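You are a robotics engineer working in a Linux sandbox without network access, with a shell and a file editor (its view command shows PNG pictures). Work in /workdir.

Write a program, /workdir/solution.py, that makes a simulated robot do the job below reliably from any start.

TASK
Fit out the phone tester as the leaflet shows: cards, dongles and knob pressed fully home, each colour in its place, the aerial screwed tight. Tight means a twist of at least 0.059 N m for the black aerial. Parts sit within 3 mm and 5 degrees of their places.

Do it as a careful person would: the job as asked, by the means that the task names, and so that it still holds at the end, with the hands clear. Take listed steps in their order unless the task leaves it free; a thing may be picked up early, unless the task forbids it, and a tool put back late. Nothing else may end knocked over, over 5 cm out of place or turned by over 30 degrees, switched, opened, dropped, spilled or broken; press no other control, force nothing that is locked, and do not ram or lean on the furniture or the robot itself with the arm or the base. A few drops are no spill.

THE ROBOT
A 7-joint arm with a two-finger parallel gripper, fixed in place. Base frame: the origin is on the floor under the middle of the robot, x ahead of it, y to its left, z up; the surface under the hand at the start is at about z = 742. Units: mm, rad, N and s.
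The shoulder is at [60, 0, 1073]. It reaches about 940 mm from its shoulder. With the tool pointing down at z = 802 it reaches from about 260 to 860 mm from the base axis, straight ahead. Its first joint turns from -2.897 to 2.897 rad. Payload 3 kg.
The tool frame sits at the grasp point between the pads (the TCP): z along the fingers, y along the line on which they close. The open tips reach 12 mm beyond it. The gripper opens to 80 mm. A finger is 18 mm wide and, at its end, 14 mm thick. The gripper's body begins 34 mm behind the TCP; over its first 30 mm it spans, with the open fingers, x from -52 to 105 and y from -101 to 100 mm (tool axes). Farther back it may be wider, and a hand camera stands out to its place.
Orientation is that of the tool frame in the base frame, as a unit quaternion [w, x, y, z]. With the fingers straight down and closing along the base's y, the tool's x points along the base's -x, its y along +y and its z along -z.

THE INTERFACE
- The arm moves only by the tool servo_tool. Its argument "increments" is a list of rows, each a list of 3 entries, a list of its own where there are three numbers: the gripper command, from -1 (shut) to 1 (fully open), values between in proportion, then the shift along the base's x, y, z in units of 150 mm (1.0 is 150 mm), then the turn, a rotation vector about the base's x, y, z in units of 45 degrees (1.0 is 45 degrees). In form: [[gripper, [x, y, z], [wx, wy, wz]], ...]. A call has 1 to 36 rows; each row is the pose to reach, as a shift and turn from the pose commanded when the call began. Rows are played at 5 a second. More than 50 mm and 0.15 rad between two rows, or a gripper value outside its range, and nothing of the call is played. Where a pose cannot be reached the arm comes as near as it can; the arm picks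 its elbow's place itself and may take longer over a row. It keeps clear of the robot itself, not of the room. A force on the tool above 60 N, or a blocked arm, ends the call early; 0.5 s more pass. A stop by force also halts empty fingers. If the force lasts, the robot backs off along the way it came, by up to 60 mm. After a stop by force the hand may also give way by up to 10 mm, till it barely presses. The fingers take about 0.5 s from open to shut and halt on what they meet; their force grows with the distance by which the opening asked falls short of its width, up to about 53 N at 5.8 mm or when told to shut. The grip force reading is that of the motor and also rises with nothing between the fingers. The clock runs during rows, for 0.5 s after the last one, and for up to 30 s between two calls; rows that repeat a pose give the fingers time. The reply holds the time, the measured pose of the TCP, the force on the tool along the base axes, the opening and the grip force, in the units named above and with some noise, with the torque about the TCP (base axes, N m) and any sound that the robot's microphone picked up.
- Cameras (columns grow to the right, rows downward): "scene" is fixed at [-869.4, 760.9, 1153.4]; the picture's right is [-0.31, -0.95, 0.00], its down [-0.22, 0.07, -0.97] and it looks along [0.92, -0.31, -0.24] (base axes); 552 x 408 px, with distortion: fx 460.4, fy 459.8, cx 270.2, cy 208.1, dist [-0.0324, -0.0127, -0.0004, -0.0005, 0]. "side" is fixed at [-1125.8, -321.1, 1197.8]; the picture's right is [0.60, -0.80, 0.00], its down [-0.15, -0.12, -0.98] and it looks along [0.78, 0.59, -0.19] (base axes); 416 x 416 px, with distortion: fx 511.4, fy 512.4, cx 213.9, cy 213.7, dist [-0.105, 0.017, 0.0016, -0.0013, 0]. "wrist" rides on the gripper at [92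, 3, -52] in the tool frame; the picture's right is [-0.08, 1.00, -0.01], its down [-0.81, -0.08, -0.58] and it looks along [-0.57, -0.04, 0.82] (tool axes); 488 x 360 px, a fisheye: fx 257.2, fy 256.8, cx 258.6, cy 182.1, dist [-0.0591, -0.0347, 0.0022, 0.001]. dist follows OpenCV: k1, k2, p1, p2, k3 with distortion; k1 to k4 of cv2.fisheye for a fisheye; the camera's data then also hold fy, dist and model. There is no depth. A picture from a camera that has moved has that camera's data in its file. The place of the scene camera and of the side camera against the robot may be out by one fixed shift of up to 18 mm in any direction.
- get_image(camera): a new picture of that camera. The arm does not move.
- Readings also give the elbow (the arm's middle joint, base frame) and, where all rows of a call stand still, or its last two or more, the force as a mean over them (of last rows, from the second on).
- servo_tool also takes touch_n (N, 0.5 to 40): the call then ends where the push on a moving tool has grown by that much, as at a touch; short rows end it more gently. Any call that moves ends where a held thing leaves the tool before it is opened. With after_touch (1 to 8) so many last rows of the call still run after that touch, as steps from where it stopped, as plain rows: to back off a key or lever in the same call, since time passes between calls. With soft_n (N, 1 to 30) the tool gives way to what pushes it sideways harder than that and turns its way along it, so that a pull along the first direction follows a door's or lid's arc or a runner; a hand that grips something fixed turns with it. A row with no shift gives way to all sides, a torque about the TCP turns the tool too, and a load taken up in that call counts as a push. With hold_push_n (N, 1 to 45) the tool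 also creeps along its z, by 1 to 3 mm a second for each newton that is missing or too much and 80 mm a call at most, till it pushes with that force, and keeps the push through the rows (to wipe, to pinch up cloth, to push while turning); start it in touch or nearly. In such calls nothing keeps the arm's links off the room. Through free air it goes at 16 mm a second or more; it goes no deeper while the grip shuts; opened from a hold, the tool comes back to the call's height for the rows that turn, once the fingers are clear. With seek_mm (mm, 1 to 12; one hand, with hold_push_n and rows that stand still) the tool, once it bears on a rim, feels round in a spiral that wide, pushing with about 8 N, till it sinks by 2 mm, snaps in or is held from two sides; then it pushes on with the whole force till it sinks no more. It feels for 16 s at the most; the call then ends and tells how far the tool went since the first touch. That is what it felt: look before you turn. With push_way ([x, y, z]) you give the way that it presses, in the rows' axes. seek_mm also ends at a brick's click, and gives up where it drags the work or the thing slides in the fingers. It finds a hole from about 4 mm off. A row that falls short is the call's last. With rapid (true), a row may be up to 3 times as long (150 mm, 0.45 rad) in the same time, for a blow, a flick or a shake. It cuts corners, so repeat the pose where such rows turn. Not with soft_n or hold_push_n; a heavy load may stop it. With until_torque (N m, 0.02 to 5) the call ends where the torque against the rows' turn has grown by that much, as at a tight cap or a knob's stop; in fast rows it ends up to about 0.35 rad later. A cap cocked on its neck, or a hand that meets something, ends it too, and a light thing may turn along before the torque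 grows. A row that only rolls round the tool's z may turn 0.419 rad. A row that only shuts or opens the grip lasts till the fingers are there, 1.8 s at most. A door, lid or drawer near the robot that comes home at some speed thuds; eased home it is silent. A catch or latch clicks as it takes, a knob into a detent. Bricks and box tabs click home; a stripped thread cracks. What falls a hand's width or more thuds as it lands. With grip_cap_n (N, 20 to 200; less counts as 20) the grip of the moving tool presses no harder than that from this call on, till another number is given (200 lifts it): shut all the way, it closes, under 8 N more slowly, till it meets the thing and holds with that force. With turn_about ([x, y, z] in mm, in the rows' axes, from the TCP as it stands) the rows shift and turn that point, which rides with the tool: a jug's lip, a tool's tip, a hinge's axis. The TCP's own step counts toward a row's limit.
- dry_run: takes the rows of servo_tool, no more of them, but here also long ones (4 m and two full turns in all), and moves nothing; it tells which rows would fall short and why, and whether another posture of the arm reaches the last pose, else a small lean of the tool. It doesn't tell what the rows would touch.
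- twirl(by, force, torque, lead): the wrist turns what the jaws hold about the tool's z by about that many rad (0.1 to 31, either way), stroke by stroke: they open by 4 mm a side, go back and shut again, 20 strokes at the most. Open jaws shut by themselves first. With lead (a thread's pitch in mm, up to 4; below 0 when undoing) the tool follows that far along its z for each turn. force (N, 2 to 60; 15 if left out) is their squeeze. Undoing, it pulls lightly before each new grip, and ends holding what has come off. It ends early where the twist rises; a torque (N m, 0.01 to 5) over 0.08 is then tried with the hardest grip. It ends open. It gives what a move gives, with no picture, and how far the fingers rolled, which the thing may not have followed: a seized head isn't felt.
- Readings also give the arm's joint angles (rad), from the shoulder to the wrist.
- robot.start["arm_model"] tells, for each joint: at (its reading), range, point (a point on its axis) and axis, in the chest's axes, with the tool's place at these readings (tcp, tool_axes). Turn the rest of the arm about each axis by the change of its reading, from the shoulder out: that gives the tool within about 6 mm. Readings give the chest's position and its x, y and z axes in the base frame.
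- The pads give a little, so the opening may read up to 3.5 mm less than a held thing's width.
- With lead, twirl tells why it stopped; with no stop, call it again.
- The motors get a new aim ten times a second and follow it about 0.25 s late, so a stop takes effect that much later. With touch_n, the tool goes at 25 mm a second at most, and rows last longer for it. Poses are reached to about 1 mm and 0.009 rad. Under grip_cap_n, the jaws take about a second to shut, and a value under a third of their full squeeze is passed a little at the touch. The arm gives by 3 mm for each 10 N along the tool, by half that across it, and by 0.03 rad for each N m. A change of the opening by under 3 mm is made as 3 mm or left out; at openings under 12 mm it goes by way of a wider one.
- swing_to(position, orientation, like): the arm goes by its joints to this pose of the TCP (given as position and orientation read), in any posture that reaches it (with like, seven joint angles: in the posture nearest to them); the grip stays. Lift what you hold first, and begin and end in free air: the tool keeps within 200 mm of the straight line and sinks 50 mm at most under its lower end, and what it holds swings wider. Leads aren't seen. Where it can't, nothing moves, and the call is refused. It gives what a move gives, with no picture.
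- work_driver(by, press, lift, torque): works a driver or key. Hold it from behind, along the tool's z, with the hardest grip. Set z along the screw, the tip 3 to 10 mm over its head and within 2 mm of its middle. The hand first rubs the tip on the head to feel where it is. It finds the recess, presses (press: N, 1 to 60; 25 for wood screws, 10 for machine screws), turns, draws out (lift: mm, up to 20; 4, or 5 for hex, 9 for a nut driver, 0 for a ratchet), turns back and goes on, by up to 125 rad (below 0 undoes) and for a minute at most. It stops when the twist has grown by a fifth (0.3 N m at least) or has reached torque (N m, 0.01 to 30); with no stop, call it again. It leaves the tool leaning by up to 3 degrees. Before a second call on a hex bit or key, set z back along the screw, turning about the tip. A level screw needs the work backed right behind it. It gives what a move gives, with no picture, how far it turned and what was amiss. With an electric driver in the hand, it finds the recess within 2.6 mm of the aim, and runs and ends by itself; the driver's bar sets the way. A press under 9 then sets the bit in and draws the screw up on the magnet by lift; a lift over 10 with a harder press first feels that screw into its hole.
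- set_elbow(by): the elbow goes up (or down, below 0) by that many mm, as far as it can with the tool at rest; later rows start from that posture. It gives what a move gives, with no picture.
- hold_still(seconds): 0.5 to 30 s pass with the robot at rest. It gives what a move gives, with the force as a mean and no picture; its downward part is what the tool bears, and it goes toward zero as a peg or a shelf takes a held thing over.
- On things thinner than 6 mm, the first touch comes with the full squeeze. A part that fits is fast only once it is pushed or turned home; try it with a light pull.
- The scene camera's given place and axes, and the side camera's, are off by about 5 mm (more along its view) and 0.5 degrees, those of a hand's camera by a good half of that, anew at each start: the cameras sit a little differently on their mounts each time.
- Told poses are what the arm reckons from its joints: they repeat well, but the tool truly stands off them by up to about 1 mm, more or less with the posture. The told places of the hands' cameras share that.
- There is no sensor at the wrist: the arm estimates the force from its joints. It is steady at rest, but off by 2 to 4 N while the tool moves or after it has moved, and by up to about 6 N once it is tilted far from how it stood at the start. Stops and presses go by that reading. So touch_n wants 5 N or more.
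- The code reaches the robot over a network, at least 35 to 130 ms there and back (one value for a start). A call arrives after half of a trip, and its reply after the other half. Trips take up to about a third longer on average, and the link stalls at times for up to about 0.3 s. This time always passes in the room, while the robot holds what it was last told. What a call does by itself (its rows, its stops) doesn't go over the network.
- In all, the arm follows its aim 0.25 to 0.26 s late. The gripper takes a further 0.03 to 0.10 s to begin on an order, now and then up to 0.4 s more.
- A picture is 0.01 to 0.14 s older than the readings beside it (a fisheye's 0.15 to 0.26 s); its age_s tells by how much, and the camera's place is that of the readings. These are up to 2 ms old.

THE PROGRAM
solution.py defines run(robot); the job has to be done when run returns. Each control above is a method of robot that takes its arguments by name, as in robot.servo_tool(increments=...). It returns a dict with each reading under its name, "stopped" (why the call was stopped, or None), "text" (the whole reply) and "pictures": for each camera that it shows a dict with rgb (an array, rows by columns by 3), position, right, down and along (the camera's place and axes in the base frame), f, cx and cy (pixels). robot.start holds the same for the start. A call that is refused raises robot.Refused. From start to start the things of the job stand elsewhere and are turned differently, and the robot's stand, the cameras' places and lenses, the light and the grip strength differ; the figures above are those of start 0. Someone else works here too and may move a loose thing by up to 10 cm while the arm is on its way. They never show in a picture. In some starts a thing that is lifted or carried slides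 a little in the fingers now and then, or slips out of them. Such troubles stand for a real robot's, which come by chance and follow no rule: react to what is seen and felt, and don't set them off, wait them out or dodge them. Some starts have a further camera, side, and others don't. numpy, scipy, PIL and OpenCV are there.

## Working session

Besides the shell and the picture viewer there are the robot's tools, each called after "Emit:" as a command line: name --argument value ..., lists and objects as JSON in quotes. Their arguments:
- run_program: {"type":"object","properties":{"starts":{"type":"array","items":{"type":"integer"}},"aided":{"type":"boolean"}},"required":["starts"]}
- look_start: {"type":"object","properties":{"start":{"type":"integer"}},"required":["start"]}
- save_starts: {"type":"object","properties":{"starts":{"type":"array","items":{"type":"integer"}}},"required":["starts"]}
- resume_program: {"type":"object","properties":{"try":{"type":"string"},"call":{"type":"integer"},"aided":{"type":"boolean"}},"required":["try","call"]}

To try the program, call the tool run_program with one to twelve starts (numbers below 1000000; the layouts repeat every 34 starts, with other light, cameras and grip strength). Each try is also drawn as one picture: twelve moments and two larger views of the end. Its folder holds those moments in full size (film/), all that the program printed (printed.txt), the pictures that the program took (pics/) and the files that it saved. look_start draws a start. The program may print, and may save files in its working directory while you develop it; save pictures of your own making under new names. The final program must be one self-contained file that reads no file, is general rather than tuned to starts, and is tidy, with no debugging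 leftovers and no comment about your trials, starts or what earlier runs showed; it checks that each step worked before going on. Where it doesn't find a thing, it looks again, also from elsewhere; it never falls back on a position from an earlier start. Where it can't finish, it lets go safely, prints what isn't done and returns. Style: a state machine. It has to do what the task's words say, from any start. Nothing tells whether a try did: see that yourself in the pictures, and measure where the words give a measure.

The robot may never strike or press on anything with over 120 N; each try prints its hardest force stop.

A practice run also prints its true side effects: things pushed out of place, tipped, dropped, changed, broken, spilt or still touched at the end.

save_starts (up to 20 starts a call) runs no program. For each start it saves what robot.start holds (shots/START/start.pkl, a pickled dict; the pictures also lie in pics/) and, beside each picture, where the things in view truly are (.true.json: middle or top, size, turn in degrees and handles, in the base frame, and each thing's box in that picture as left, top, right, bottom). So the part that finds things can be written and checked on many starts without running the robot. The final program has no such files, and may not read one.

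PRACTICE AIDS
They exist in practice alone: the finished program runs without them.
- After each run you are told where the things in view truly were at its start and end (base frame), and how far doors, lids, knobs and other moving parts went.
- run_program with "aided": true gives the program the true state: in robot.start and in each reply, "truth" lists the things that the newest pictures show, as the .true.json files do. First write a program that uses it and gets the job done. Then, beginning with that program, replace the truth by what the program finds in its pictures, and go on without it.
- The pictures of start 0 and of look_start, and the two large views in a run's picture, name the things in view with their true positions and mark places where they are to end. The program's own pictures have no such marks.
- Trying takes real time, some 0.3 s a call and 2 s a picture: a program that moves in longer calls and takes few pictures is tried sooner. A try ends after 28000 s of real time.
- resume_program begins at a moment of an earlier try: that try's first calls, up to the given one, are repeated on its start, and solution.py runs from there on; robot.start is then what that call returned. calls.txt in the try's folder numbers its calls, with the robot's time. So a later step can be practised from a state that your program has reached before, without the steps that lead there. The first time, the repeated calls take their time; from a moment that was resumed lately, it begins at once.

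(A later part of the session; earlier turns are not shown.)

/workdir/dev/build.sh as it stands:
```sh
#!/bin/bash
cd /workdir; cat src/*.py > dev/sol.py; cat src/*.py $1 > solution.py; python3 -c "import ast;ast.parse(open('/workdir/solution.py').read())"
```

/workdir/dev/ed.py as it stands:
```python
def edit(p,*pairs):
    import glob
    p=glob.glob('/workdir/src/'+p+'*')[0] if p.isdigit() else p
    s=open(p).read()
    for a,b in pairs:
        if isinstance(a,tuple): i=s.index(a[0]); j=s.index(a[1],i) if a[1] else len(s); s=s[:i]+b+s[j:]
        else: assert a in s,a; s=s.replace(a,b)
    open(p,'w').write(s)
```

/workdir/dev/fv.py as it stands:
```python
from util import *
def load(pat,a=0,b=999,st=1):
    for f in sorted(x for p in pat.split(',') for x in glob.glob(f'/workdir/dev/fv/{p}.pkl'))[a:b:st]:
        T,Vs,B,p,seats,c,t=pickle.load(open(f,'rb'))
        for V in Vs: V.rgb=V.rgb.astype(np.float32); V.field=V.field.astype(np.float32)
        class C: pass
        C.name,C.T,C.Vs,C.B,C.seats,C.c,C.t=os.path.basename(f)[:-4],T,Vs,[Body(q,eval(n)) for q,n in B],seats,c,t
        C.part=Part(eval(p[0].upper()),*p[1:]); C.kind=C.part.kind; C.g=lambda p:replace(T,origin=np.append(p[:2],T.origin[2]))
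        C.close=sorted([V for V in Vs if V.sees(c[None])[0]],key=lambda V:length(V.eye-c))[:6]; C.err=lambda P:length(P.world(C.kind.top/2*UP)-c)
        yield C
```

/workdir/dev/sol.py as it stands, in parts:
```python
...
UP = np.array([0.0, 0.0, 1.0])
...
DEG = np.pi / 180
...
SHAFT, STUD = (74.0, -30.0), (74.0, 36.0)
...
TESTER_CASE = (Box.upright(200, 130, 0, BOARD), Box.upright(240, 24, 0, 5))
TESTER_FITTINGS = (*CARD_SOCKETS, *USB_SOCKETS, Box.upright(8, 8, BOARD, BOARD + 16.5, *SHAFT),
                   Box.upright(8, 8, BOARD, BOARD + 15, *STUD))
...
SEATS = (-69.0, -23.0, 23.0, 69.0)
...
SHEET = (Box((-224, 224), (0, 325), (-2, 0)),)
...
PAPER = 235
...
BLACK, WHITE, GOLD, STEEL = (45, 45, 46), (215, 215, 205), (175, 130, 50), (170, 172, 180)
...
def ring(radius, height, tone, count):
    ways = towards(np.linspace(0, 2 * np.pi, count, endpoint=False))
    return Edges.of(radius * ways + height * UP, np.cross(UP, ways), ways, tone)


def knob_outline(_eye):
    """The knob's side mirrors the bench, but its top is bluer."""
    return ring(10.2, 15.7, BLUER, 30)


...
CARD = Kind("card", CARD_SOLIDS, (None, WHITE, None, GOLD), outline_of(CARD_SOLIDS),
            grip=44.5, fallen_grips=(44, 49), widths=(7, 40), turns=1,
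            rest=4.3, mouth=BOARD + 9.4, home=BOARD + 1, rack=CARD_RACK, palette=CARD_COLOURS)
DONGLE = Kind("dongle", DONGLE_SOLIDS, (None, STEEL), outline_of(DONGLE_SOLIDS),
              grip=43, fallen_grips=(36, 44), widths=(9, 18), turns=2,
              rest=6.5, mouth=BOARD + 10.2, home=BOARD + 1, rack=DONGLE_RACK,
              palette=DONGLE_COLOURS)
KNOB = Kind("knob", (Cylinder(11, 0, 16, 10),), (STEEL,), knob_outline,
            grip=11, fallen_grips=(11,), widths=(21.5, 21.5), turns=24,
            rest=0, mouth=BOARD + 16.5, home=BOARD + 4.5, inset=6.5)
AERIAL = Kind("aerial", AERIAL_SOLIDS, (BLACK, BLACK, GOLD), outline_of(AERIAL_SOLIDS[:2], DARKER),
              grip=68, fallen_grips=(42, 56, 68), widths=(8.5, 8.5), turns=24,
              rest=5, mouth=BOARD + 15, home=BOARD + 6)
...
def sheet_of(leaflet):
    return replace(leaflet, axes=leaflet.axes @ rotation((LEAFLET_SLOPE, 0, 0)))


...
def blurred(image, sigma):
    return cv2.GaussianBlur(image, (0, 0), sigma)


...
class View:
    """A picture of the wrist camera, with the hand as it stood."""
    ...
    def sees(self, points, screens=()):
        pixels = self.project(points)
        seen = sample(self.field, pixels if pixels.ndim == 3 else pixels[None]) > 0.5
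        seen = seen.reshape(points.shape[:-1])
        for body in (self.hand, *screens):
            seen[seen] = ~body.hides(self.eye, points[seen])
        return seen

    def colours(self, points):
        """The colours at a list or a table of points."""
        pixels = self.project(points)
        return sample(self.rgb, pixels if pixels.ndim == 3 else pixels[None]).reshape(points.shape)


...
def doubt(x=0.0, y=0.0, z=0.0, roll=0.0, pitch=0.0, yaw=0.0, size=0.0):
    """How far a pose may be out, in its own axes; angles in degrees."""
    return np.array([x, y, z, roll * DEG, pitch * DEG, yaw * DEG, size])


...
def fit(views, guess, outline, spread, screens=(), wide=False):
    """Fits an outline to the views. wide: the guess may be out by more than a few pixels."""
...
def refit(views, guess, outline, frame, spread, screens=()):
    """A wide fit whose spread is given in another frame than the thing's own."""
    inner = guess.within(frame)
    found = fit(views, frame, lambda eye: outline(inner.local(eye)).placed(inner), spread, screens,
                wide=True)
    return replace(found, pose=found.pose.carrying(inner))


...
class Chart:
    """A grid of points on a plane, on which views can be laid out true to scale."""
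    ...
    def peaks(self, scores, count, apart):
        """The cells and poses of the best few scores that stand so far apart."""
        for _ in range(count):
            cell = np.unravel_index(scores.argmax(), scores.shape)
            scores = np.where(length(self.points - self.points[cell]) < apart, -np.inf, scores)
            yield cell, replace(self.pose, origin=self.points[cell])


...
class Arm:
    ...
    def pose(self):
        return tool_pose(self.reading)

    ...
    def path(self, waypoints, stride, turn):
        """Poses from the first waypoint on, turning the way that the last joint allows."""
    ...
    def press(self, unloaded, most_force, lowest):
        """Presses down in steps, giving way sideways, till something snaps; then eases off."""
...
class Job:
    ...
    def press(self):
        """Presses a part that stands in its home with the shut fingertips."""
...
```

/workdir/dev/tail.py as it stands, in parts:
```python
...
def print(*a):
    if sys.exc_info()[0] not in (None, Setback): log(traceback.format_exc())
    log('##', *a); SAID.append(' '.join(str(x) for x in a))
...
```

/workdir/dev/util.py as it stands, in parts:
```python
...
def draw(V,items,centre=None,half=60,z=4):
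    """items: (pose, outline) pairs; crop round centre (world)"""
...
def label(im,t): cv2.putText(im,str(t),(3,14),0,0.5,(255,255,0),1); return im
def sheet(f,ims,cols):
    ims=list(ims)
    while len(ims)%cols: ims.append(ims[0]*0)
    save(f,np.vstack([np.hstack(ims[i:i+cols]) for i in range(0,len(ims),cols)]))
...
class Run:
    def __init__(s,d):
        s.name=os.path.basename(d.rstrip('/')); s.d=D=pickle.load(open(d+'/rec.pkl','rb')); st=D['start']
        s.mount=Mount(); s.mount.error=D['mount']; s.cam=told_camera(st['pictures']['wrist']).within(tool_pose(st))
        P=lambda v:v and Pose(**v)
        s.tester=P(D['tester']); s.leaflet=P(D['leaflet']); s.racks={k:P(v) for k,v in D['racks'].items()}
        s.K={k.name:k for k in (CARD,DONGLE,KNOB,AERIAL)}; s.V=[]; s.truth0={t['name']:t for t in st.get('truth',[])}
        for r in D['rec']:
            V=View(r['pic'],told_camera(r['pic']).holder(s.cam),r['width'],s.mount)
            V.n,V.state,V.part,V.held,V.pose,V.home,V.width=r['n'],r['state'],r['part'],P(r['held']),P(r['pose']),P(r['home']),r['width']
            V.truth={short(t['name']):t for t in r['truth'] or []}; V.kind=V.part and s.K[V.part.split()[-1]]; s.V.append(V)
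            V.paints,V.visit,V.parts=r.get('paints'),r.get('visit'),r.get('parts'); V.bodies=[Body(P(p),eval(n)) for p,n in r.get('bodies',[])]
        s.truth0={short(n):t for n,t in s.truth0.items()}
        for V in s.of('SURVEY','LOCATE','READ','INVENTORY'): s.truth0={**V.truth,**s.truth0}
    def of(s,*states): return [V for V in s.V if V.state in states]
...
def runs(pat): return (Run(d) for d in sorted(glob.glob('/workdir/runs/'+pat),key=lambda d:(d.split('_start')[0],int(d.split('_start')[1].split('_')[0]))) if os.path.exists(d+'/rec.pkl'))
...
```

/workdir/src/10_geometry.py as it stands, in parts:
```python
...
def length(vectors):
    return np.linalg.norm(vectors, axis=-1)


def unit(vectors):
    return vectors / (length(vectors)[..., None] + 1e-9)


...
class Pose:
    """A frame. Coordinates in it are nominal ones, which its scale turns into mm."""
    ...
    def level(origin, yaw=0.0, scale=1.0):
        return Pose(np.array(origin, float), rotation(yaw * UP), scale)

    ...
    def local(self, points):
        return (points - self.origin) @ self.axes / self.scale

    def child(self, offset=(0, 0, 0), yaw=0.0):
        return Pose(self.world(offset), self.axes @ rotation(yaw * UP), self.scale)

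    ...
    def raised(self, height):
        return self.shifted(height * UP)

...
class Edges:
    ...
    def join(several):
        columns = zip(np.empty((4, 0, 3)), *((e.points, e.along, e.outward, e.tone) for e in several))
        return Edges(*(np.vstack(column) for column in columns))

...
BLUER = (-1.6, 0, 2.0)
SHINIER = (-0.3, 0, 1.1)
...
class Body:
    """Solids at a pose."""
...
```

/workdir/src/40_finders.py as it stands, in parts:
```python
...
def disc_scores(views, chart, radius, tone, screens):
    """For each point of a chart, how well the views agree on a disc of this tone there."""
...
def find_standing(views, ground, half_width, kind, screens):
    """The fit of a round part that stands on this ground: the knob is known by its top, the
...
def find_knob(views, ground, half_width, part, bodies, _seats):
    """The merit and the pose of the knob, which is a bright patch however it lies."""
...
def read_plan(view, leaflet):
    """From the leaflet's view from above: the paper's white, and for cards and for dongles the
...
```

View /workdir/v/a.png

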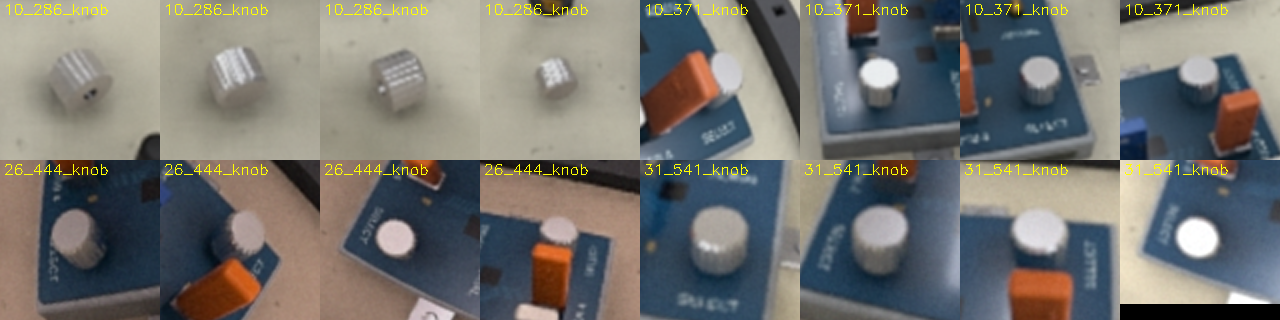

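```bash
cd /workdir/runs; for s in 10 26 31; do grep -E "INSERT knob|PRESS knob|plan knob" 025_start$s/log.txt | cut -c1-150 | sed 's/q7.*el [-0-9]*//; s/INSERT knob servo//' | tail -17 | awk 'NR%2==1'; echo; done; grep -h -A3 '"knob"\|silver' ../shots/20/pics/*.true.json 2>/dev/null | head -5
```

```text
362   t 621.2 [ 85.6 -32.7  68.9] foot[ 1.1 -0.3 25.9] F [-0.8  1.8 -0.5] w 19.8   
364  hold_push_n,seek_mm,push_way t 636.9 [ 83.2 -31.5  45.1] foot[-1.5  0.7  2.3] F [-1.   0.4  7.5] w 19.8  stoppe
366   t 639.1 [ 83.3 -31.6  44.1]  F [-1.   1.4 -0.7] w 32.8   
434 PRESS knob servo  t 754.7 [ 62.5 -15.4 145.6]  F [-0.6  0.9  0.1] w 0.0   
437 PRESS knob servo touch_n t 763.4 [ 72.5 -28.7  59.4]  F [-0.1 -1.   0.9] w 0.0  stopped in row 18: the force on the tool change
439 PRESS knob servo  t 765.8 [ 72.8 -28.6  59.3]  F [-0.7 -1.4  7.6] w 0.0   
441 PRESS knob servo  t 768.2 [ 72.8 -28.6  59.1]  F [-0.7 -3.9 14.8] w 0.0   
443 PRESS knob servo  t 770.5 [ 72.6 -28.9  58.1]  F [-2.  -4.2 20.2] w 0.0   {'heard': 'snap'}
445 PRESS knob servo  t 773.9 [ 71.5 -29.3  91.4]  F [ 0.1  0.4 -0.7] w 0.0   

#> plan knob pitch 0 w 20  home cpu 0
#> plan knob pitch -60 w 20 shallow home cpu 1
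434   t 768.3 [ 79.8 -27.3  66.9] foot[-1.   0.8 24.8] F [-1.3 -1.4 -1.6] w 18.9   
436  touch_n t 773.2 [ 80.1 -28.   50. ] foot[-0.8  0.2  8. ] F [-2.9 -1.9 -0.9] w 18.9  stopped in row 15: the for
438   t 780.6 [ 81.5 -28.9  43.7] foot[ 0.7 -0.6  1.6] F [-2.9  0.9 -1.5] w 18.9   
440   t 783.6 [ 81.7 -29.2  78.2]  F [-3.7  0.5 -2.8] w 31.9   

521  touch_n t 917.9 [ 82.  -35.   53.7] foot[-2.4  0.8  8.9] F [-2.7  0.7  2.9] w 21.1  stopped in row 15: the fo
523   t 925.4 [ 84.1 -35.3  47.2] foot[-0.1  0.5  2.3] F [-1.8  0.2  6.6] w 21.1   {'stops so far': '1, the hardes
525   t 927.7 [ 84.1 -35.3  47.1] foot[-0.1  0.6  2.2] F [-3.1  0.5 14.2] w 21.1   {'stops so far': '1, the hardes
527   t 930.0 [ 84.1 -35.3  47.1] foot[-0.1  0.7  2.2] F [-3.9 -2.2 21.8] w 21.1   {'stops so far': '1, the hardes
529   t 932.4 [ 84.1 -35.3  46.9] foot[-0.1  0.7  2. ] F [-5.2 -2.  29.3] w 21.1   {'stops so far': '1, the hardes
531   t 934.7 [ 84.  -35.3  46.8] foot[-0.2  0.7  1.9] F [-4.9 -1.1 36.3] w 21.1   {'stops so far': '1, the hardes
533   t 937.0 [ 83.9 -35.3  46.5] foot[-0.3  0.9  1.7] F [-4.7 -0.5 43.2] w 21.1   {'stops so far': '1, the hardes
535   t 940.1 [ 83.7 -35.1  46.1] foot[-0.5  0.8  1.2] F [-1.6  1.8  1.3] w 21.1   {'stops so far': '1, the hardes
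537   t 942.9 [ 83.6 -34.9  81.1]  F [-1.1  1.7  1. ] w 33.9   {'stops so far': '1, the hardest at 60 N'}

{"time_s": 0.0, "things": [{"name": "green test card", "centre": [83.0, 593.0, 767.0], "size": [7.0, 40.0, 49.0], "yaw": 91.0, "tilt": 1, "foot_top_z": [742.0, 792.0], "box": [153, 326, 159, 336]}, {"name": "red test card", "centre": [84.0, 548.0, 767.0], "size": [7.0, 40.0, 49.0], "yaw": -89.0, "tilt": 1, "foot_top_z": [742.0, 792.0], "box": [163, 321, 169, 332]}, {"name": "black test card", "centre": [84.0, 501.0, 767.0], "size": [7.0, 40.0, 49.0], "yaw": -89.0, "tilt": 1, "foot_top_z": [742.0, 792.0], "box": [174, 316, 180, 327]}, {"name": "blue test card", "centre": [82.0, 640.0, 767.0], "size": [7.0, 40.0, 49.0], "yaw": -89.0, "tilt": 1, "foot_top_z": [742.0, 792.0], "box": [141, 330, 148, 341]}, {"name": "yellow dongle", "centre": [453.0, 601.0, 770.0], "size": [9.0, 18.0, 50.0], "yaw": 91.0, "tilt": 0, "foot_top_z": [745.0, 794.0], "box": [126, 243, 133, 249]}, {"name": "orange dongle", "centre": [452.0, 647.0, 770.0], "size": [9.0, 18.0, 50.0], "yaw": 91.0, "tilt": 0, "foot_top_z": [745.0, 794.0], "box": [116, 247, 123, 253]}, {"name": "white dongle", "centre": [454.0, 508.0, 770.0], "size": [9.0, 18.0, 50.0], "yaw": 91.0, "tilt": 0, "foot_top_z": [745.0, 794.0]}, {"name": "purple dongle", "centre": [453.0, 554.0, 770.0], "size": [9.0, 18.0, 50.0], "yaw": 91.0, "tilt": 0, "foot_top_z": [745.0, 794.0], "box": [137, 239, 143, 245]}, {"name": "black aerial", "centre": [310.0, 455.0, 782.0], "size": [14.0, 14.0, 78.0], "yaw": 1.0, "tilt": 0, "foot_top_z": [743.0, 822.0]}, {"name": "silver knob", "centre": [338.0, 400.0, 746.0], "size": [22.0, 22.0, 16.0], "yaw": -155.0, "tilt": 0, "foot_top_z": [738.0, 754.0], "box": [182, 252, 188, 258]}]}
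--
{"time_s": 0.0, "things": [{"name": "green test card", "centre": [83.0, 593.0, 767.0], "size": [7.0, 40.0, 49.0], "yaw": 91.0, "tilt": 1, "foot_top_z": [742.0, 792.0], "box": [234, 332, 246, 341]}, {"name": "red test card", "centre": [84.0, 548.0, 767.0], "size": [7.0, 40.0, 49.0], "yaw": -89.0, "tilt": 1, "foot_top_z": [742.0, 792.0], "box": [240, 321, 250, 328]}, {"name": "black test card", "centre": [84.0, 501.0, 767.0], "size": [7.0, 40.0, 49.0], "yaw": -89.0, "tilt": 1, "foot_top_z": [742.0, 792.0], "box": [244, 308, 256, 316]}, {"name": "blue test card", "centre": [82.0, 640.0, 767.0], "size": [7.0, 40.0, 49.0], "yaw": -89.0, "tilt": 1, "foot_top_z": [742.0, 792.0], "box": [229, 345, 240, 352]}, {"name": "yellow dongle", "centre": [453.0, 601.0, 770.0], "size": [9.0, 18.0, 50.0], "yaw": 91.0, "tilt": 0, "foot_top_z": [745.0, 794.0], "box": [147, 288, 154, 294]}, {"name": "orange dongle", "centre": [452.0, 647.0, 770.0], "size": [9.0, 18.0, 50.0], "yaw": 91.0, "tilt": 0, "foot_top_z": [745.0, 794.0]}, {"name": "white dongle", "centre": [454.0, 508.0, 770.0], "size": [9.0, 18.0, 50.0], "yaw": 91.0, "tilt": 0, "foot_top_z": [745.0, 794.0], "box": [160, 267, 166, 274]}, {"name": "purple dongle", "centre": [453.0, 554.0, 770.0], "size": [9.0, 18.0, 50.0], "yaw": 91.0, "tilt": 0, "foot_top_z": [745.0, 794.0], "box": [154, 277, 160, 284]}, {"name": "black aerial", "centre": [310.0, 455.0, 782.0], "size": [14.0, 14.0, 78.0], "yaw": 1.0, "tilt": 0, "foot_top_z": [743.0, 822.0], "box": [200, 270, 203, 279]}, {"name": "silver knob", "centre": [338.0, 400.0, 746.0], "size": [22.0, 22.0, 16.0], "yaw": -155.0, "tilt": 0, "foot_top_z": [738.0, 754.0], "box": [200, 260, 205, 267]}]}
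--
{"time_s": 0.0, "things": [{"name": "green test card", "centre": [83.0, 593.0, 767.0], "size": [7.0, 40.0, 49.0], "yaw": 91.0, "tilt": 1, "foot_top_z": [742.0, 792.0], "box": [335, 162, 347, 196]}, {"name": "red test card", "centre": [84.0, 548.0, 767.0], "size": [7.0, 40.0, 49.0], "yaw": -89.0, "tilt": 1, "foot_top_z": [742.0, 792.0], "box": [307, 161, 316, 197]}, {"name": "black test card", "centre": [84.0, 501.0, 767.0], "size": [7.0, 40.0, 49.0], "yaw": -89.0, "tilt": 1, "foot_top_z": [742.0, 792.0], "box": [275, 163, 281, 199]}, {"name": "blue test card", "centre": [82.0, 640.0, 767.0], "size": [7.0, 40.0, 49.0], "yaw": -89.0, "tilt": 1, "foot_top_z": [742.0, 792.0], "box": [362, 162, 375, 196]}, {"name": "yellow dongle", "centre": [453.0, 601.0, 770.0], "size": [9.0, 18.0, 50.0], "yaw": 91.0, "tilt": 0, "foot_top_z": [745.0, 794.0], "box": [307, 298, 316, 314]}, {"name": "orange dongle", "centre": [452.0, 647.0, 770.0], "size": [9.0, 18.0, 50.0], "yaw": 91.0, "tilt": 0, "foot_top_z": [745.0, 794.0], "box": [325, 296, 335, 313]}, {"name": "white dongle", "centre": [454.0, 508.0, 770.0], "size": [9.0, 18.0, 50.0], "yaw": 91.0, "tilt": 0, "foot_top_z": [745.0, 794.0], "box": [271, 299, 277, 315]}, {"name": "purple dongle", "centre": [453.0, 554.0, 770.0], "size": [9.0, 18.0, 50.0], "yaw": 91.0, "tilt": 0, "foot_top_z": [745.0, 794.0], "box": [290, 298, 296, 316]}, {"name": "black aerial", "centre": [310.0, 455.0, 782.0], "size": [14.0, 14.0, 78.0], "yaw": 1.0, "tilt": 0, "foot_top_z": [743.0, 822.0], "box": [247, 260, 255, 295]}, {"name": "silver knob", "centre": [338.0, 400.0, 746.0], "size": [22.0, 22.0, 16.0], "yaw": -155.0, "tilt": 0, "foot_top_z": [738.0, 754.0], "box": [221, 265, 231, 276]}]}
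```

```bash
cd /workdir/runs; grep -E "^(363|364|365) " 025_start10/log.txt | cut -c1-330| sed 's/q7.*el [-0-9]*//'; grep -E "^(437|438) " 025_start26/log.txt | cut -c1-330| sed 's/q7.*el [-0-9]*//'; grep -E "^#" 025_start10/log.txt | grep -A5 "plan knob" | tail -7 | cut -c1-140;  grep -E "^#" 025_start31/log.txt | tail -12 | cut -c1-140
```

```text
363 INSERT knob servo touch_n t 624.4 [ 85.8 -32.9  53.9] foot[ 1.4 -0.5 10.9] F [-0.9  1.2  1. ] w 19.8  stopped in row 13: the force on the tool changed by as much as was asked 
364 INSERT knob servo hold_push_n,seek_mm,push_way t 636.9 [ 83.2 -31.5  45.1] foot[-1.5  0.7  2.3] F [-1.   0.4  7.5] w 19.8  stopped in row 3: it sank and bears again, or is held from two sides {'the tool went since the first touch': [-1.4, 2.6, -8.9]}
365 INSERT knob servo  t 638.1 [ 83.4 -31.6  45.1] foot[-1.4  0.7  2.3] F [-1.2  1.5  0.7] w 19.8   
437 INSERT knob servo hold_push_n,seek_mm,push_way t 779.4 [ 81.5 -28.9  43.7] foot[ 0.7 -0.6  1.6] F [-1.9 -1.4  5.8] w 18.9  stopped in row 3: it sank and bears again, or is held from two sides {'the tool went since the first touch': [1.0, -1.1, -6.2]}
438 INSERT knob servo  t 780.6 [ 81.5 -28.9  43.7] foot[ 0.7 -0.6  1.6] F [-2.9  0.9 -1.5] w 18.9   
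#> found knob [ 105.4 -120.2   10.8] tilt 93 true (array([-0.2, -0.6, -1.1]), 90) [0.65]
#> plan knob pitch -65 w 21 shallow home cpu 0
#> slid knob [-5.2 -0.2  3.6] [-0.  0.  0.]
## FIND knob: it was not found
#> found knob [ 74.  -29.8  39.6] tilt 2 true (array([ 0.5, -0.4, -1. ]), 0) [0.65]
#> plan aerial pitch 0 w 8  home cpu 1
## HARNESS DROP 1 12
#> slid knob [-5.  -0.1  1. ] [ 0.  0. -0.]
## FIND knob: it was not found
## FIND knob: it was not found
## FIND knob: it was not found
## FIND knob: there is no free way
## Not done: knob, aerial.
#> plan aerial pitch -5 w 9  home cpu 1
## HARNESS DROP 0 15
## CARRY aerial: it slipped out of the fingers
#> found aerial [  34.2 -136.6   42.7] tilt 0 true (array([ 0.8,  0.7, -1.9]), 0) [1.22]
#> plan aerial pitch -5 w 9  home cpu 1
## The tester is fitted out.
```

```bash
cd /workdir; ls runs/*/rec.pkl | sed 's/runs.//; s/.rec.pkl//; s/start//' | tr '\n' ' '; cat > dev/svcol.py <<'E'
# stores survey visits (7 survey views + plan view) in sv/
from util import *
os.makedirs('sv',exist_ok=True)
for R in runs(sys.argv[1]):
    if not R.tester or not R.leaflet or len(R.racks)<2: continue
    groups=[];cur=[]
    for V in R.V:
        if V.state=='LOCATE': cur=[]
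        if V.state in('SURVEY','INVENTORY','READ'):
            cur.append(V)
            if V.state!='SURVEY': groups.append(cur); cur=[]
    for k,g in enumerate(groups):
        vs=[]
        for V in g:
            W=View.__new__(View); W.__dict__={k:getattr(V,k) for k in ('told','tool','mount','focal','centre','lens','hand')}; W.rgb=V.rgb.astype(np.uint8); W.field=V.field.astype(np.uint8); vs.append(W)
        if len(vs)>5 and 'knob' in R.truth0: pickle.dump((R.tester,R.leaflet,R.racks,vs,R.truth0),open(f"sv/{R.name.replace('start','')}_{k}.pkl",'wb'))
E
cd dev; python3 svcol.py '02*'; python3 svcol.py '01[89]*'; ls sv | tr '\n' ' '
```

```text
014_0 015_8 016_0 016_1 016_13 016_2 016_20 016_22 016_23 016_3 016_4 016_5 016_7 016_9 017_8 019_23 019_24 019_3 019_7 020_23 020_24 020_3 020_7 021_0 021_1 021_13 021_2 021_22 021_4 021_5 021_9 024_16 024_17 024_18 024_19 024_21 024_25 025_10 025_26 025_27 025_28 025_29 025_30 025_31 025_32 025_33 025_6 019_23_0.pkl 019_24_0.pkl 019_24_1.pkl 019_24_2.pkl 019_3_0.pkl 019_7_0.pkl 020_23_0.pkl 020_24_0.pkl 020_3_0.pkl 020_7_0.pkl 021_0_0.pkl 021_13_0.pkl 021_1_0.pkl 021_22_0.pkl 021_2_0.pkl 021_4_0.pkl 021_5_0.pkl 021_9_0.pkl 024_16_0.pkl 024_17_0.pkl 024_18_0.pkl 024_19_0.pkl 024_21_0.pkl 024_25_0.pkl 025_10_0.pkl 025_26_0.pkl 025_27_0.pkl 025_28_0.pkl 025_29_0.pkl 025_30_0.pkl 025_31_0.pkl 025_31_1.pkl 025_31_2.pkl 025_32_0.pkl 025_33_0.pkl 025_6_0.pkl 
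```

```bash
cd /workdir/dev; cat > sv.py <<'E'
from util import *
def load(pat='*',a=0,b=999,st=1):
    for f in sorted(x for p in pat.split(',') for x in glob.glob(f'/workdir/dev/sv/{p}.pkl'))[a:b:st]:
        class C: pass
        C.T,C.L,C.racks,C.Vs,C.t=pickle.load(open(f,'rb')); C.name=os.path.basename(f)[:-4]
        for V in C.Vs: V.rgb=V.rgb.astype(np.float32); V.field=V.field.astype(np.float32)
        C.S=[Body(sheet_of(C.L),SHEET),Body(C.T,TESTER_CASE),Body(C.T,TESTER_FITTINGS)]
        for k in (CARD,DONGLE): C.S+=[Body(C.racks[k.name],k.rack)]+[Body(C.racks[k.name].child((0,y,k.rest)),k.solids) for y in SEATS]
        yield C
E
cat > t42.py <<'E'
from sv import *
ims=[]
for C in load(sys.argv[1]):
    c=np.array(C.t['knob']['centre']); r=[label(draw(V,[],c,26,3),'%s %d'%(C.name[4:],V.sees(c[None]+8*UP,C.S)[0])) for V in C.Vs[:8]]; ims+=r+[r[0]*0]*(8-len(r))
sheet('/workdir/v/a.png',ims,8)
E
python3 t42.py '025_31*'
```

```text
(no output)
```

View /workdir/v/a.png

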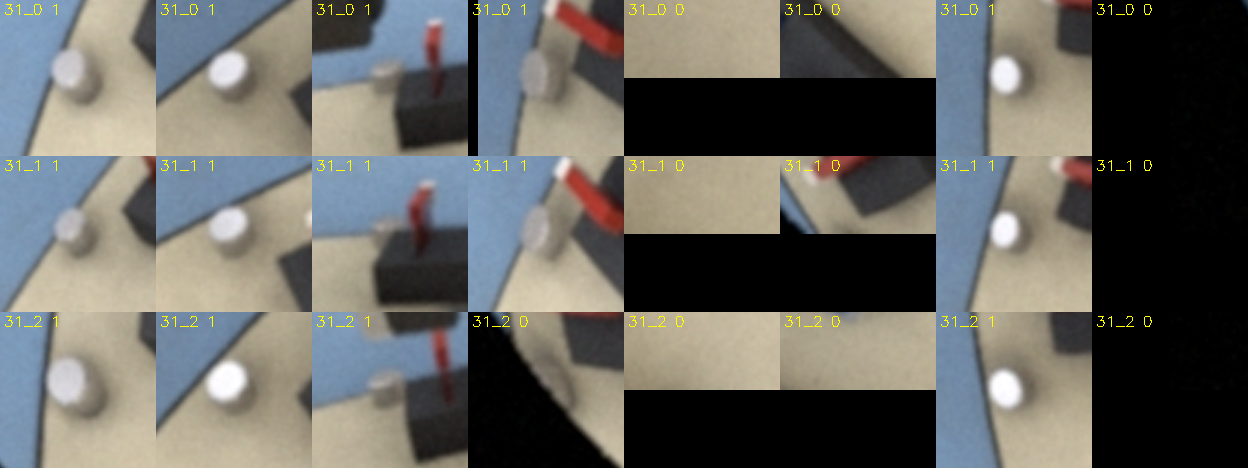

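```bash
cd /workdir/dev; cat > t43.py <<'E'
from sv import *
for C in load('*',*map(int,sys.argv[1:4])):
    c=np.array(C.t['knob']['centre']); o=[]; g=C.T
    ch0,ch=[Chart(g.child(h*UP),380,380,2) for h in (0,KNOB.top)]
    for tone in (BLUER,SHINIER,(-1,0,1.6)):
        sc=disc_scores(C.Vs,ch,10.2,tone,C.S); pk=[(sc[cell],length((P.origin-c)[:2]),P) for cell,P in ch0.peaks(sc,3,15)]
        good=[p for p in pk if p[1]<5]; bad=[p for p in pk if p[1]>=5]
        o.append('%.2f/%.2f'%(good[0][0] if good else 0,bad[0][0]))
    for ol in (KNOB.outline,lambda e:ring(10.2,15.7,SHINIER,30),KNOB.whole_outline):
        fs=[fit(C.Vs,p[2],ol,doubt(1.5,1.5),C.S,wide=True) for p in (good[:1]+bad[:2])]
        o.append('| %.2f/%.2f e%.1f'%(fs[0].support,max(f.support for f in fs[1:]),length((fs[0].pose.origin-c)[:2])))
    print(C.name[1:],*o,flush=True)
E
OMP_NUM_THREADS=1 timeout 570 python3 t43.py 0 99 1
```

```text
19_23_0 0.69/0.45 0.70/0.38 0.70/0.41 | 0.90/0.00 e0.4 | 0.84/0.00 e0.4 | 0.84/0.33 e0.5
19_24_0 0.71/0.46 0.72/0.37 0.72/0.42 | 0.87/0.69 e1.2 | 0.79/0.75 e1.2 | 0.72/0.35 e1.0
19_24_1 0.70/0.46 0.72/0.36 0.72/0.41 | 0.87/0.29 e1.2 | 0.80/0.27 e1.3 | 0.68/0.40 e1.2
19_24_2 0.71/0.44 0.72/0.39 0.72/0.42 | 0.83/0.43 e1.3 | 0.80/0.33 e1.3 | 0.75/0.65 e1.0
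19_3_0 0.54/0.42 0.50/0.34 0.53/0.35 | 0.86/0.00 e0.8 | 0.76/0.00 e0.7 | 0.82/0.54 e0.5
19_7_0 0.53/0.43 0.00/0.39 0.46/0.37 | 0.82/0.41 e1.0 | 0.64/0.45 e1.0 | 0.90/0.67 e0.5
20_23_0 0.69/0.45 0.70/0.39 0.70/0.40 | 0.91/0.00 e0.4 | 0.87/0.00 e0.4 | 0.82/0.33 e0.3
20_24_0 0.70/0.46 0.71/0.37 0.72/0.41 | 0.89/0.37 e1.3 | 0.88/0.25 e1.2 | 0.77/0.67 e0.9
20_3_0 0.54/0.42 0.50/0.33 0.53/0.35 | 0.91/0.07 e1.1 | 0.81/0.00 e1.1 | 0.81/0.58 e0.5
20_7_0 0.53/0.43 0.00/0.39 0.46/0.38 | 0.78/0.81 e1.0 | 0.56/0.86 e0.8 | 0.88/0.84 e0.3
21_0_0 0.53/0.45 0.37/0.37 0.46/0.33 | 0.84/0.00 e0.9 | 0.67/0.00 e1.2 | 0.90/0.61 e0.8
21_13_0 0.57/0.39 0.49/0.31 0.54/0.35 | 0.94/0.00 e0.8 | 0.85/0.00 e0.9 | 0.89/0.63 e0.7
21_1_0 0.61/0.44 0.59/0.39 0.61/0.40 | 0.93/0.40 e0.9 | 0.84/0.18 e0.9 | 0.68/0.27 e0.7
21_22_0 0.67/0.39 0.68/0.33 0.68/0.37 | 0.91/0.34 e0.1 | 0.83/0.43 e0.1 | 0.81/0.48 e0.5
21_2_0 0.51/0.42 0.43/0.32 0.49/0.36 | 0.93/0.00 e1.6 | 0.75/0.00 e2.0 | 0.61/0.00 e1.9
21_4_0 0.57/0.42 0.51/0.29 0.55/0.34 | 0.96/0.00 e0.3 | 0.76/0.00 e0.1 | 0.77/0.47 e0.3
21_5_0 0.69/0.40 0.70/0.35 0.70/0.35 | 0.92/0.38 e0.9 | 0.92/0.37 e0.8 | 0.82/0.53 e0.7
21_9_0 0.61/0.37 0.45/0.38 0.56/0.36 | 0.90/0.00 e1.2 | 0.67/0.00 e1.3 | 0.81/0.00 e0.6
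24_16_0 0.61/0.46 0.65/0.38 0.64/0.40 | 0.93/0.37 e0.8 | 0.99/0.29 e0.8 | 0.86/0.45 e0.7
24_17_0 0.59/0.42 0.52/0.36 0.57/0.34 | 0.93/0.00 e2.0 | 0.85/0.00 e1.8 | 0.90/0.57 e1.6
24_18_0 0.60/0.36 0.52/0.31 0.57/0.29 | 0.79/0.52 e0.9 | 0.71/0.31 e0.9 | 0.86/0.54 e0.8
24_19_0 0.50/0.39 0.51/0.35 0.51/0.35 | 0.88/0.00 e2.3 | 0.80/0.00 e2.4 | 0.77/0.00 e1.7
24_21_0 0.43/0.38 0.37/0.34 0.41/0.34 | 0.80/0.00 e1.0 | 0.66/0.00 e1.0 | 0.90/0.71 e0.8
24_25_0 0.68/0.40 0.68/0.36 0.68/0.34 | 0.93/0.00 e1.2 | 0.93/0.00 e1.1 | 0.88/0.00 e1.0
25_10_0 0.56/0.39 0.47/0.35 0.52/0.33 | 0.81/0.00 e1.4 | 0.64/0.00 e1.9 | 0.74/0.00 e0.4
25_26_0 0.67/0.43 0.66/0.31 0.67/0.37 | 0.91/0.48 e0.9 | 0.87/0.12 e0.9 | 0.77/0.56 e0.8
25_27_0 0.66/0.39 0.61/0.33 0.65/0.32 | 0.93/0.53 e0.9 | 0.88/0.27 e0.7 | 0.84/0.46 e0.9
25_28_0 0.59/0.45 0.37/0.36 0.52/0.36 | 0.90/0.43 e1.6 | 0.63/0.38 e1.6 | 0.77/0.44 e0.7
25_29_0 0.67/0.44 0.59/0.35 0.64/0.36 | 0.93/0.53 e0.3 | 0.78/0.34 e0.3 | 0.81/0.57 e0.2
25_30_0 0.48/0.42 0.54/0.35 0.52/0.38 | 0.85/0.00 e1.4 | 0.91/0.00 e0.8 | 0.77/0.00 e0.6
25_31_0 0.00/0.43 0.43/0.32 0.00/0.37 | 0.00/0.00 e181.1 | 0.00/0.00 e181.1 | 0.00/0.00 e181.5
25_31_1 0.00/0.44 0.41/0.33 0.00/0.37 | 0.00/0.00 e181.1 | 0.00/0.00 e181.1 | 0.00/0.00 e181.7
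25_31_2 0.38/0.46 0.48/0.32 0.42/0.40 | 0.76/0.00 e0.1 | 0.77/0.00 e0.3 | 0.82/0.60 e0.1
25_32_0 0.62/0.39 0.57/0.33 0.60/0.33 | 0.92/0.00 e1.2 | 0.81/0.00 e1.1 | 0.75/0.00 e0.8
25_33_0 0.65/0.41 0.53/0.37 0.59/0.34 | 0.83/0.00 e0.3 | 0.71/0.00 e0.4 | 0.90/0.00 e0.7
25_6_0 0.66/0.43 0.65/0.38 0.66/0.40 | 0.84/0.35 e1.7 | 0.80/0.38 e1.5 | 0.78/0.49 e1.2
```

```bash
cd /workdir/dev; cat > t43.py <<'E'
from sv import *
import copy
def ranked_view(V,paint):
    W=copy.copy(V); W.rgb=np.ascontiguousarray(np.sort(blurred(V.rgb,0.5)*np.float32(paint.mean()/paint))[...,::-1]); return W
for C in load('*',*map(int,sys.argv[1:4])):
    if C.name.startswith('019'): continue
    c=np.array(C.t['knob']['centre']); o=[]; g=C.T
    white,_=read_plan(C.Vs[-1],C.L); paint=white/PAPER*STEEL
    top=np.median([V.colours(c[None]+8*UP)[0] for V in C.Vs if V.sees(c[None]+8*UP,C.S)[0]],axis=0); o.append(str(top/white/(top/white).mean()))
    Ws=[ranked_view(V,paint) for V in C.Vs]
    ch0,ch=[Chart(g.child(h*UP),380,380,2) for h in (0,KNOB.top)]
    for tone in (BLUER,(-1,0,1.6)):
        sc=disc_scores(Ws,ch,10.2,tone,C.S); pk=[(sc[cell],length((P.origin-c)[:2]),P) for cell,P in ch0.peaks(sc,3,15)]
        good=[p for p in pk if p[1]<5]; bad=[p for p in pk if p[1]>=5]
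        fs=[fit(Ws,p[2],lambda e:ring(10.2,15.7,tone,30),doubt(1.5,1.5),C.S,wide=True) for p in (good[:1]+bad[:2])]
        o.append('| %.2f/%.2f'%(good[0][0] if good else 0,bad[0][0]))
        o.append('%.2f/%.2f e%.1f'%(fs[0].support,max(f.support for f in fs[1:]),length((fs[0].pose.origin-c)[:2])))
    print(C.name[1:],*o,C.T.local(bad[0][2].origin)[:2].round(),flush=True)
E
OMP_NUM_THREADS=1 timeout 570 python3 t43.py 0 99 1; cat /tmp/a.txt /tmp/b.txt
```

```text
20_23_0 [0.92 0.98 1.1 ] | 0.62/0.40 0.92/0.42 e0.4 | 0.67/0.36 0.89/0.41 e0.3 [-74. 106.]
20_24_0 [0.97 1.   1.03] | 0.69/0.44 0.91/0.28 e1.0 | 0.71/0.40 0.91/0.35 e1.0 [-108.   -6.]
20_3_0 [1.   1.   1.01] | 0.54/0.36 0.90/0.35 e1.2 | 0.53/0.29 0.84/0.36 e1.2 [-110.   -6.]
20_7_0 [1.01 1.   1.  ] | 0.53/0.40 0.76/0.43 e1.0 | 0.46/0.35 0.61/0.49 e0.9 [188. 136.]
21_0_0 [0.98 0.99 1.02] | 0.51/0.40 0.88/0.46 e0.6 | 0.44/0.34 0.76/0.84 e0.9 [-22. 184.]
21_13_0 [0.97 0.99 1.04] | 0.54/0.35 0.97/0.42 e0.7 | 0.53/0.27 0.89/0.35 e0.7 [348. -20.]
21_1_0 [0.97 0.99 1.04] | 0.61/0.42 0.91/0.37 e0.8 | 0.61/0.38 0.88/0.36 e0.8 [-108.   -6.]
21_22_0 [0.97 0.98 1.05] | 0.61/0.38 0.90/0.34 e0.4 | 0.64/0.37 0.90/0.34 e0.3 [-106.   -4.]
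21_2_0 [1. 1. 1.] | 0.52/0.38 0.89/0.34 e1.6 | 0.49/0.32 0.80/0.26 e1.8 [274. 138.]
21_4_0 [1. 1. 1.] | 0.57/0.39 0.96/0.52 e0.2 | 0.56/0.33 0.90/0.35 e0.1 [-108.   -4.]
21_5_0 [0.96 0.99 1.05] | 0.66/0.36 0.99/0.46 e0.6 | 0.68/0.32 0.97/0.34 e0.6 [-110.   -4.]
21_9_0 [1.   0.99 1.01] | 0.60/0.39 0.90/0.46 e1.0 | 0.56/0.32 0.80/0.43 e1.2 [168. -26.]
24_16_0 [0.97 0.99 1.04] | 0.64/0.42 0.99/0.32 e0.6 | 0.66/0.41 1.00/0.31 e0.6 [214. 126.]
24_17_0 [0.97 0.99 1.04] | 0.53/0.36 0.89/0.41 e1.9 | 0.54/0.35 0.88/0.44 e1.7 [184. 112.]
24_18_0 [0.95 0.99 1.06] | 0.45/0.33 0.77/0.55 e0.7 | 0.49/0.29 0.71/0.81 e0.9 [-44. 132.]
24_19_0 [0.99 1.   1.01] | 0.45/0.38 0.89/0.50 e2.5 | 0.48/0.31 0.84/0.43 e2.5 [-176.  156.]
24_21_0 [0.98 1.   1.03] | 0.41/0.32 0.81/0.38 e0.8 | 0.40/0.26 0.70/0.96 e0.8 [-130.  150.]
24_25_0 [0.96 0.97 1.08] | 0.59/0.39 0.89/0.48 e1.1 | 0.64/0.32 0.93/0.51 e1.1 [350. -22.]
25_10_0 [0.99 0.99 1.03] | 0.55/0.37 0.80/0.33 e1.4 | 0.52/0.31 0.72/0.00 e1.6 [342. 370.]
25_26_0 [0.96 0.98 1.06] | 0.63/0.41 0.92/0.43 e0.6 | 0.66/0.34 0.94/0.00 e0.7 [-94. -58.]
25_27_0 [0.97 1.   1.03] | 0.59/0.38 0.90/0.44 e0.8 | 0.61/0.33 0.87/0.32 e0.9 [290. 372.]
25_28_0 [0.99 1.   1.02] | 0.58/0.40 0.86/0.42 e1.7 | 0.51/0.33 0.72/0.47 e1.6 [228. 156.]
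25_29_0 [0.95 0.99 1.06] | 0.65/0.39 0.92/0.45 e0.3 | 0.63/0.32 0.87/0.35 e0.3 [-110.   -6.]
25_30_0 [0.99 1.   1.01] | 0.48/0.40 0.82/0.49 e1.2 | 0.52/0.34 0.91/0.42 e0.9 [322. -60.]
25_31_0 [0.96 0.99 1.05] | 0.59/0.38 0.89/0.30 e0.5 | 0.60/0.32 0.93/0.00 e0.4 [ 62. -56.]
25_31_1 [0.97 0.98 1.05] | 0.59/0.41 0.89/0.00 e0.2 | 0.59/0.33 0.86/0.00 e0.2 [ 12. -56.]
25_31_2 [0.97 0.98 1.05] | 0.60/0.47 0.84/0.00 e0.2 | 0.60/0.36 0.89/0.00 e0.2 [-92. -56.]
25_32_0 [0.96 0.99 1.05] | 0.59/0.31 0.95/0.43 e0.9 | 0.58/0.29 0.91/0.32 e0.9 [204. 158.]
25_33_0 [0.98 0.99 1.03] | 0.63/0.37 0.90/0.38 e0.4 | 0.58/0.33 0.82/0.00 e0.3 [178. -64.]
25_6_0 [0.95 0.99 1.06] | 0.62/0.42 0.86/0.49 e1.7 | 0.64/0.39 0.84/0.44 e1.4 [-108.   -4.]
21_1_199_yellow-dongle 90 !e320 d22 m0.85 80:0.1,0.6 320:0.2,0.8 95:0.5,0.3 | e1 d0 m1.17 6:1.1,0.9 5:1.1,0.6 10:0.8,0.7 12
21_9_503_aerial 27 e0 d0 m0.97 6:0.5,0.9 6:0.5,0.9 159:-0.5,0.4 | !e17 d25 m0.95 9:0.4,0.9 16:0.0,0.7 115:-0.2,0.2 12
24_16_1255_white-dongle 90 !e91 d90 m0.50 16:0.0,0.5 163:-0.1,0.2 94:-0.0,0.3 | !e20 d90 m0.42 16:0.0,0.4 99:-0.1,0.0 64:-0.1,0.4 11
21_22_299_orange-dongle 114 !e10 d0 m1.23 3:1.6,0.7 130:-0.1,0.3 175:-0.1,0.1 | !e10 d0 m1.10 3:1.5,0.6 3:1.5,0.6 73:-0.1,0.5 14
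24_16_1290_white-dongle 90 !e254 d90 m0.51 13:0.1,0.5 160:-0.1,0.3 91:-0.1,0.1 | !e277 d90 m0.43 15:0.1,0.4 105:-0.1,0.0 71:-0.1,0.5 9
24_16_1356_white-dongle 90 !e124 d88 m0.51 15:0.0,0.5 204:-0.1,0.6 187:-0.2,0.4 | !e19 d90 m0.46 18:0.1,0.5 18:0.1,0.5 65:-0.1,0.4 12
```

```bash
cd /workdir/dev
python3 - <<'E'
from ed import edit
edit('00',('import itertools\n','import copy\nimport itertools\n'))
edit('10',('BLUER = (-1.6, 0, 2.0)\n','GREYER = (-1.6, 0, 2.0)     # in a view whose channels are sorted\n'))
edit('20',('''def knob_outline(_eye):
    """The knob's side mirrors the bench, but its top is bluer."""
    return ring(10.2, 15.7, BLUER, 30)''','''def knob_outline(eye):
    """The knob's side mirrors the bench, but its top is a pale grey."""
    return ring(10.2, 15.7, GREYER, 30 * int(unit(eye - 16 * UP)[2] > 0.2))'''))
edit('30',('''    def project(self, points):
        points = self.camera''','''    def sorted_against(self, grey):
        """The view balanced on this grey, with the channels of each pixel in falling order."""
        view = copy.copy(self)
        view.rgb = -np.sort(blurred(self.rgb, 0.5) * np.float32(-grey.mean() / grey))
        return view

    def project(self, points):
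        points = self.camera'''))
edit('40',('((KNOB.top,), 10.2, BLUER)','((KNOB.top,), 10.2, GREYER)'),
 ('''    on_shaft = fit(views, part.home.pose.raised(part.home.depth / 2), KNOB.outline, doubt(0.5, 0.5, 3),
                   [body for body in bodies if body.solids is not TESTER_FITTINGS], wide=True)
    if on_shaft.support > 0.8:
        return on_shaft.support, on_shaft.pose
''',''),
 ('''    peaks = []
    for height in (17''','''    on_shaft = fit([part.contrasted(view) for view in views], part.home.pose.raised(part.home.depth / 2),
                   KNOB.outline, doubt(0.5, 0.5, 3),
                   [body for body in bodies if body.solids is not TESTER_FITTINGS], wide=True)
    if on_shaft.support > 0.75:
        return on_shaft.support, on_shaft.pose
    peaks = []
    for height in (17'''))
edit('60',('''    def sits_in(self, place):''','''    def contrasted(self, view):
        """The view in which to look for the outline of its kind."""
        return view.sorted_against(self.paints[0]) if self.kind is KNOB else view

    def sits_in(self, place):'''))
edit('70',('refit([self.arm.view()], part.pose, outline, Pose.level(tool.origin), doubt(1.5, 1.5),\n                      self.scene','refit([part.contrasted(self.arm.view())], part.pose, outline, Pose.level(tool.origin),\n                      doubt(1.5, 1.5), self.scene'),
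 ('''        for kind, spot in ((KNOB, SHAFT), (AERIAL, STUD)):
            found = find_standing(views,''','''        greys = [view.sorted_against(white * STEEL) for view in views]
        for kind, spot, its_views in ((KNOB, SHAFT, greys), (AERIAL, STUD, views)):
            found = find_standing(its_views,'''),
 ('''        view = arm.view()
        frame,''','''        view = self.part.contrasted(arm.view())
        frame,'''),
 ('arm.press(unloaded, 44, tool.origin[2] - 4)','arm.press(unloaded, 44, tool.origin[2] - 4 - length(self.hold.held.origin - self.grasp.held.origin))'))
E
bash build.sh dev/tail.py; cat > t44.py <<'E'
from fv import *
for C in load('*knob',*map(int,sys.argv[1:4])):
    o=[]
    for vs,g,hw in [(C.Vs[:3],C.part.pose.origin,160),(C.close,C.c,65)]:
        part=C.part
        s=fit([part.contrasted(view) for view in vs], part.home.pose.raised(part.home.depth / 2),KNOB.outline, doubt(0.5, 0.5, 3),[body for body in C.B if body.solids is not TESTER_FITTINGS], wide=True).support
        m,P=find_knob(vs,C.g(g),hw,C.part,C.B,C.seats); o.append('e%.0f t%.0f m%.2f s%.2f'%(C.err(P),P.tilt/DEG,m,s))
    print(C.name[1:-5],C.t['tilt'],' | '.join(o),flush=True)
E
OMP_NUM_THREADS=1 timeout 570 python3 t44.py 0 99 1
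```

```text
21_0_297 0 e2 t0 m0.73 s0.36 | e2 t0 m0.81 s0.47
21_1_355 85 e2 t93 m0.80 s0.13 | e2 t93 m0.89 s0.17
21_22_604 90 e0 t93 m0.74 s0.10 | e1 t93 m0.81 s0.10
21_2_341 59 e7 t91 m0.73 s0.16 | e7 t93 m0.78 s0.10
21_4_601 85 e2 t93 m0.69 s0.18 | e1 t93 m0.82 s0.16
21_5_540 0 e1 t0 m0.83 s0.23 | e1 t0 m0.89 s0.21
24_17_692 0 e2 t0 m0.80 s0.18 | e2 t0 m0.88 s0.17
24_19_621 85 e1 t82 m0.68 s0.20 | e1 t89 m0.84 s0.15
24_19_747 85 e2 t93 m0.77 s0.20 | e2 t93 m0.86 s0.15
24_21_465 85 e1 t93 m0.81 s0.17 | e1 t93 m0.91 s0.18
24_21_640 85 e1 t93 m0.76 s0.14 | e0 t93 m0.82 s0.12
24_21_674 85 e1 t93 m0.74 s0.09 | e1 t93 m0.82 s0.10
24_21_708 85 e0 t93 m0.76 s0.10 | e1 t93 m0.85 s0.14
25_10_252 90 e2 t93 m0.77 s0.14 | e1 t93 m0.84 s0.11
25_10_286 90 e1 t93 m0.60 s0.14 | e1 t93 m0.64 s0.11
25_10_371 0 e2 t0 m0.93 s0.93 | e2 t0 m0.88 s0.88
25_26_338 85 e195 t84 m0.53 s0.09 | e2 t93 m0.85 s0.14
25_26_402 85 e1 t93 m0.75 s0.21 | e1 t93 m0.82 s0.22
25_26_444 0 e1 t0 m0.76 s0.76 | e1 t0 m0.75 s0.75
25_27_1103 0 e1 t0 m0.84 s0.06 | e1 t0 m0.90 s0.08
25_28_447 90 e2 t93 m0.74 s0.13 | e1 t93 m0.74 s0.09
25_28_483 90 e2 t93 m0.76 s0.14 | e2 t93 m0.83 s0.17
25_28_514 85 e2 t93 m0.77 s0.13 | e1 t93 m0.85 s0.11
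25_29_453 0 e1 t0 m0.84 s0.17 | e1 t0 m0.90 s0.10
25_30_672 0 e1 t0 m0.83 s0.30 | e0 t0 m0.92 s0.21
25_31_421 85 e0 t84 m0.66 s0.13 | e1 t92 m0.79 s0.12
25_31_455 85 e1 t93 m0.63 s0.08 | e1 t93 m0.68 s0.12
25_31_541 0 e1 t0 m0.83 s0.83 | e0 t3 m0.58 s0.74
25_32_426 0 e2 t0 m0.72 s0.20 | e1 t0 m0.80 s0.22
25_33_447 0 e1 t0 m0.79 s0.16 | e1 t0 m0.80 s0.16
25_6_359 85 e3 t93 m0.81 s0.13 | e2 t93 m0.88 s0.13
25_6_394 85 e2 t93 m0.79 s0.15 | e2 t93 m0.88 s0.16
```

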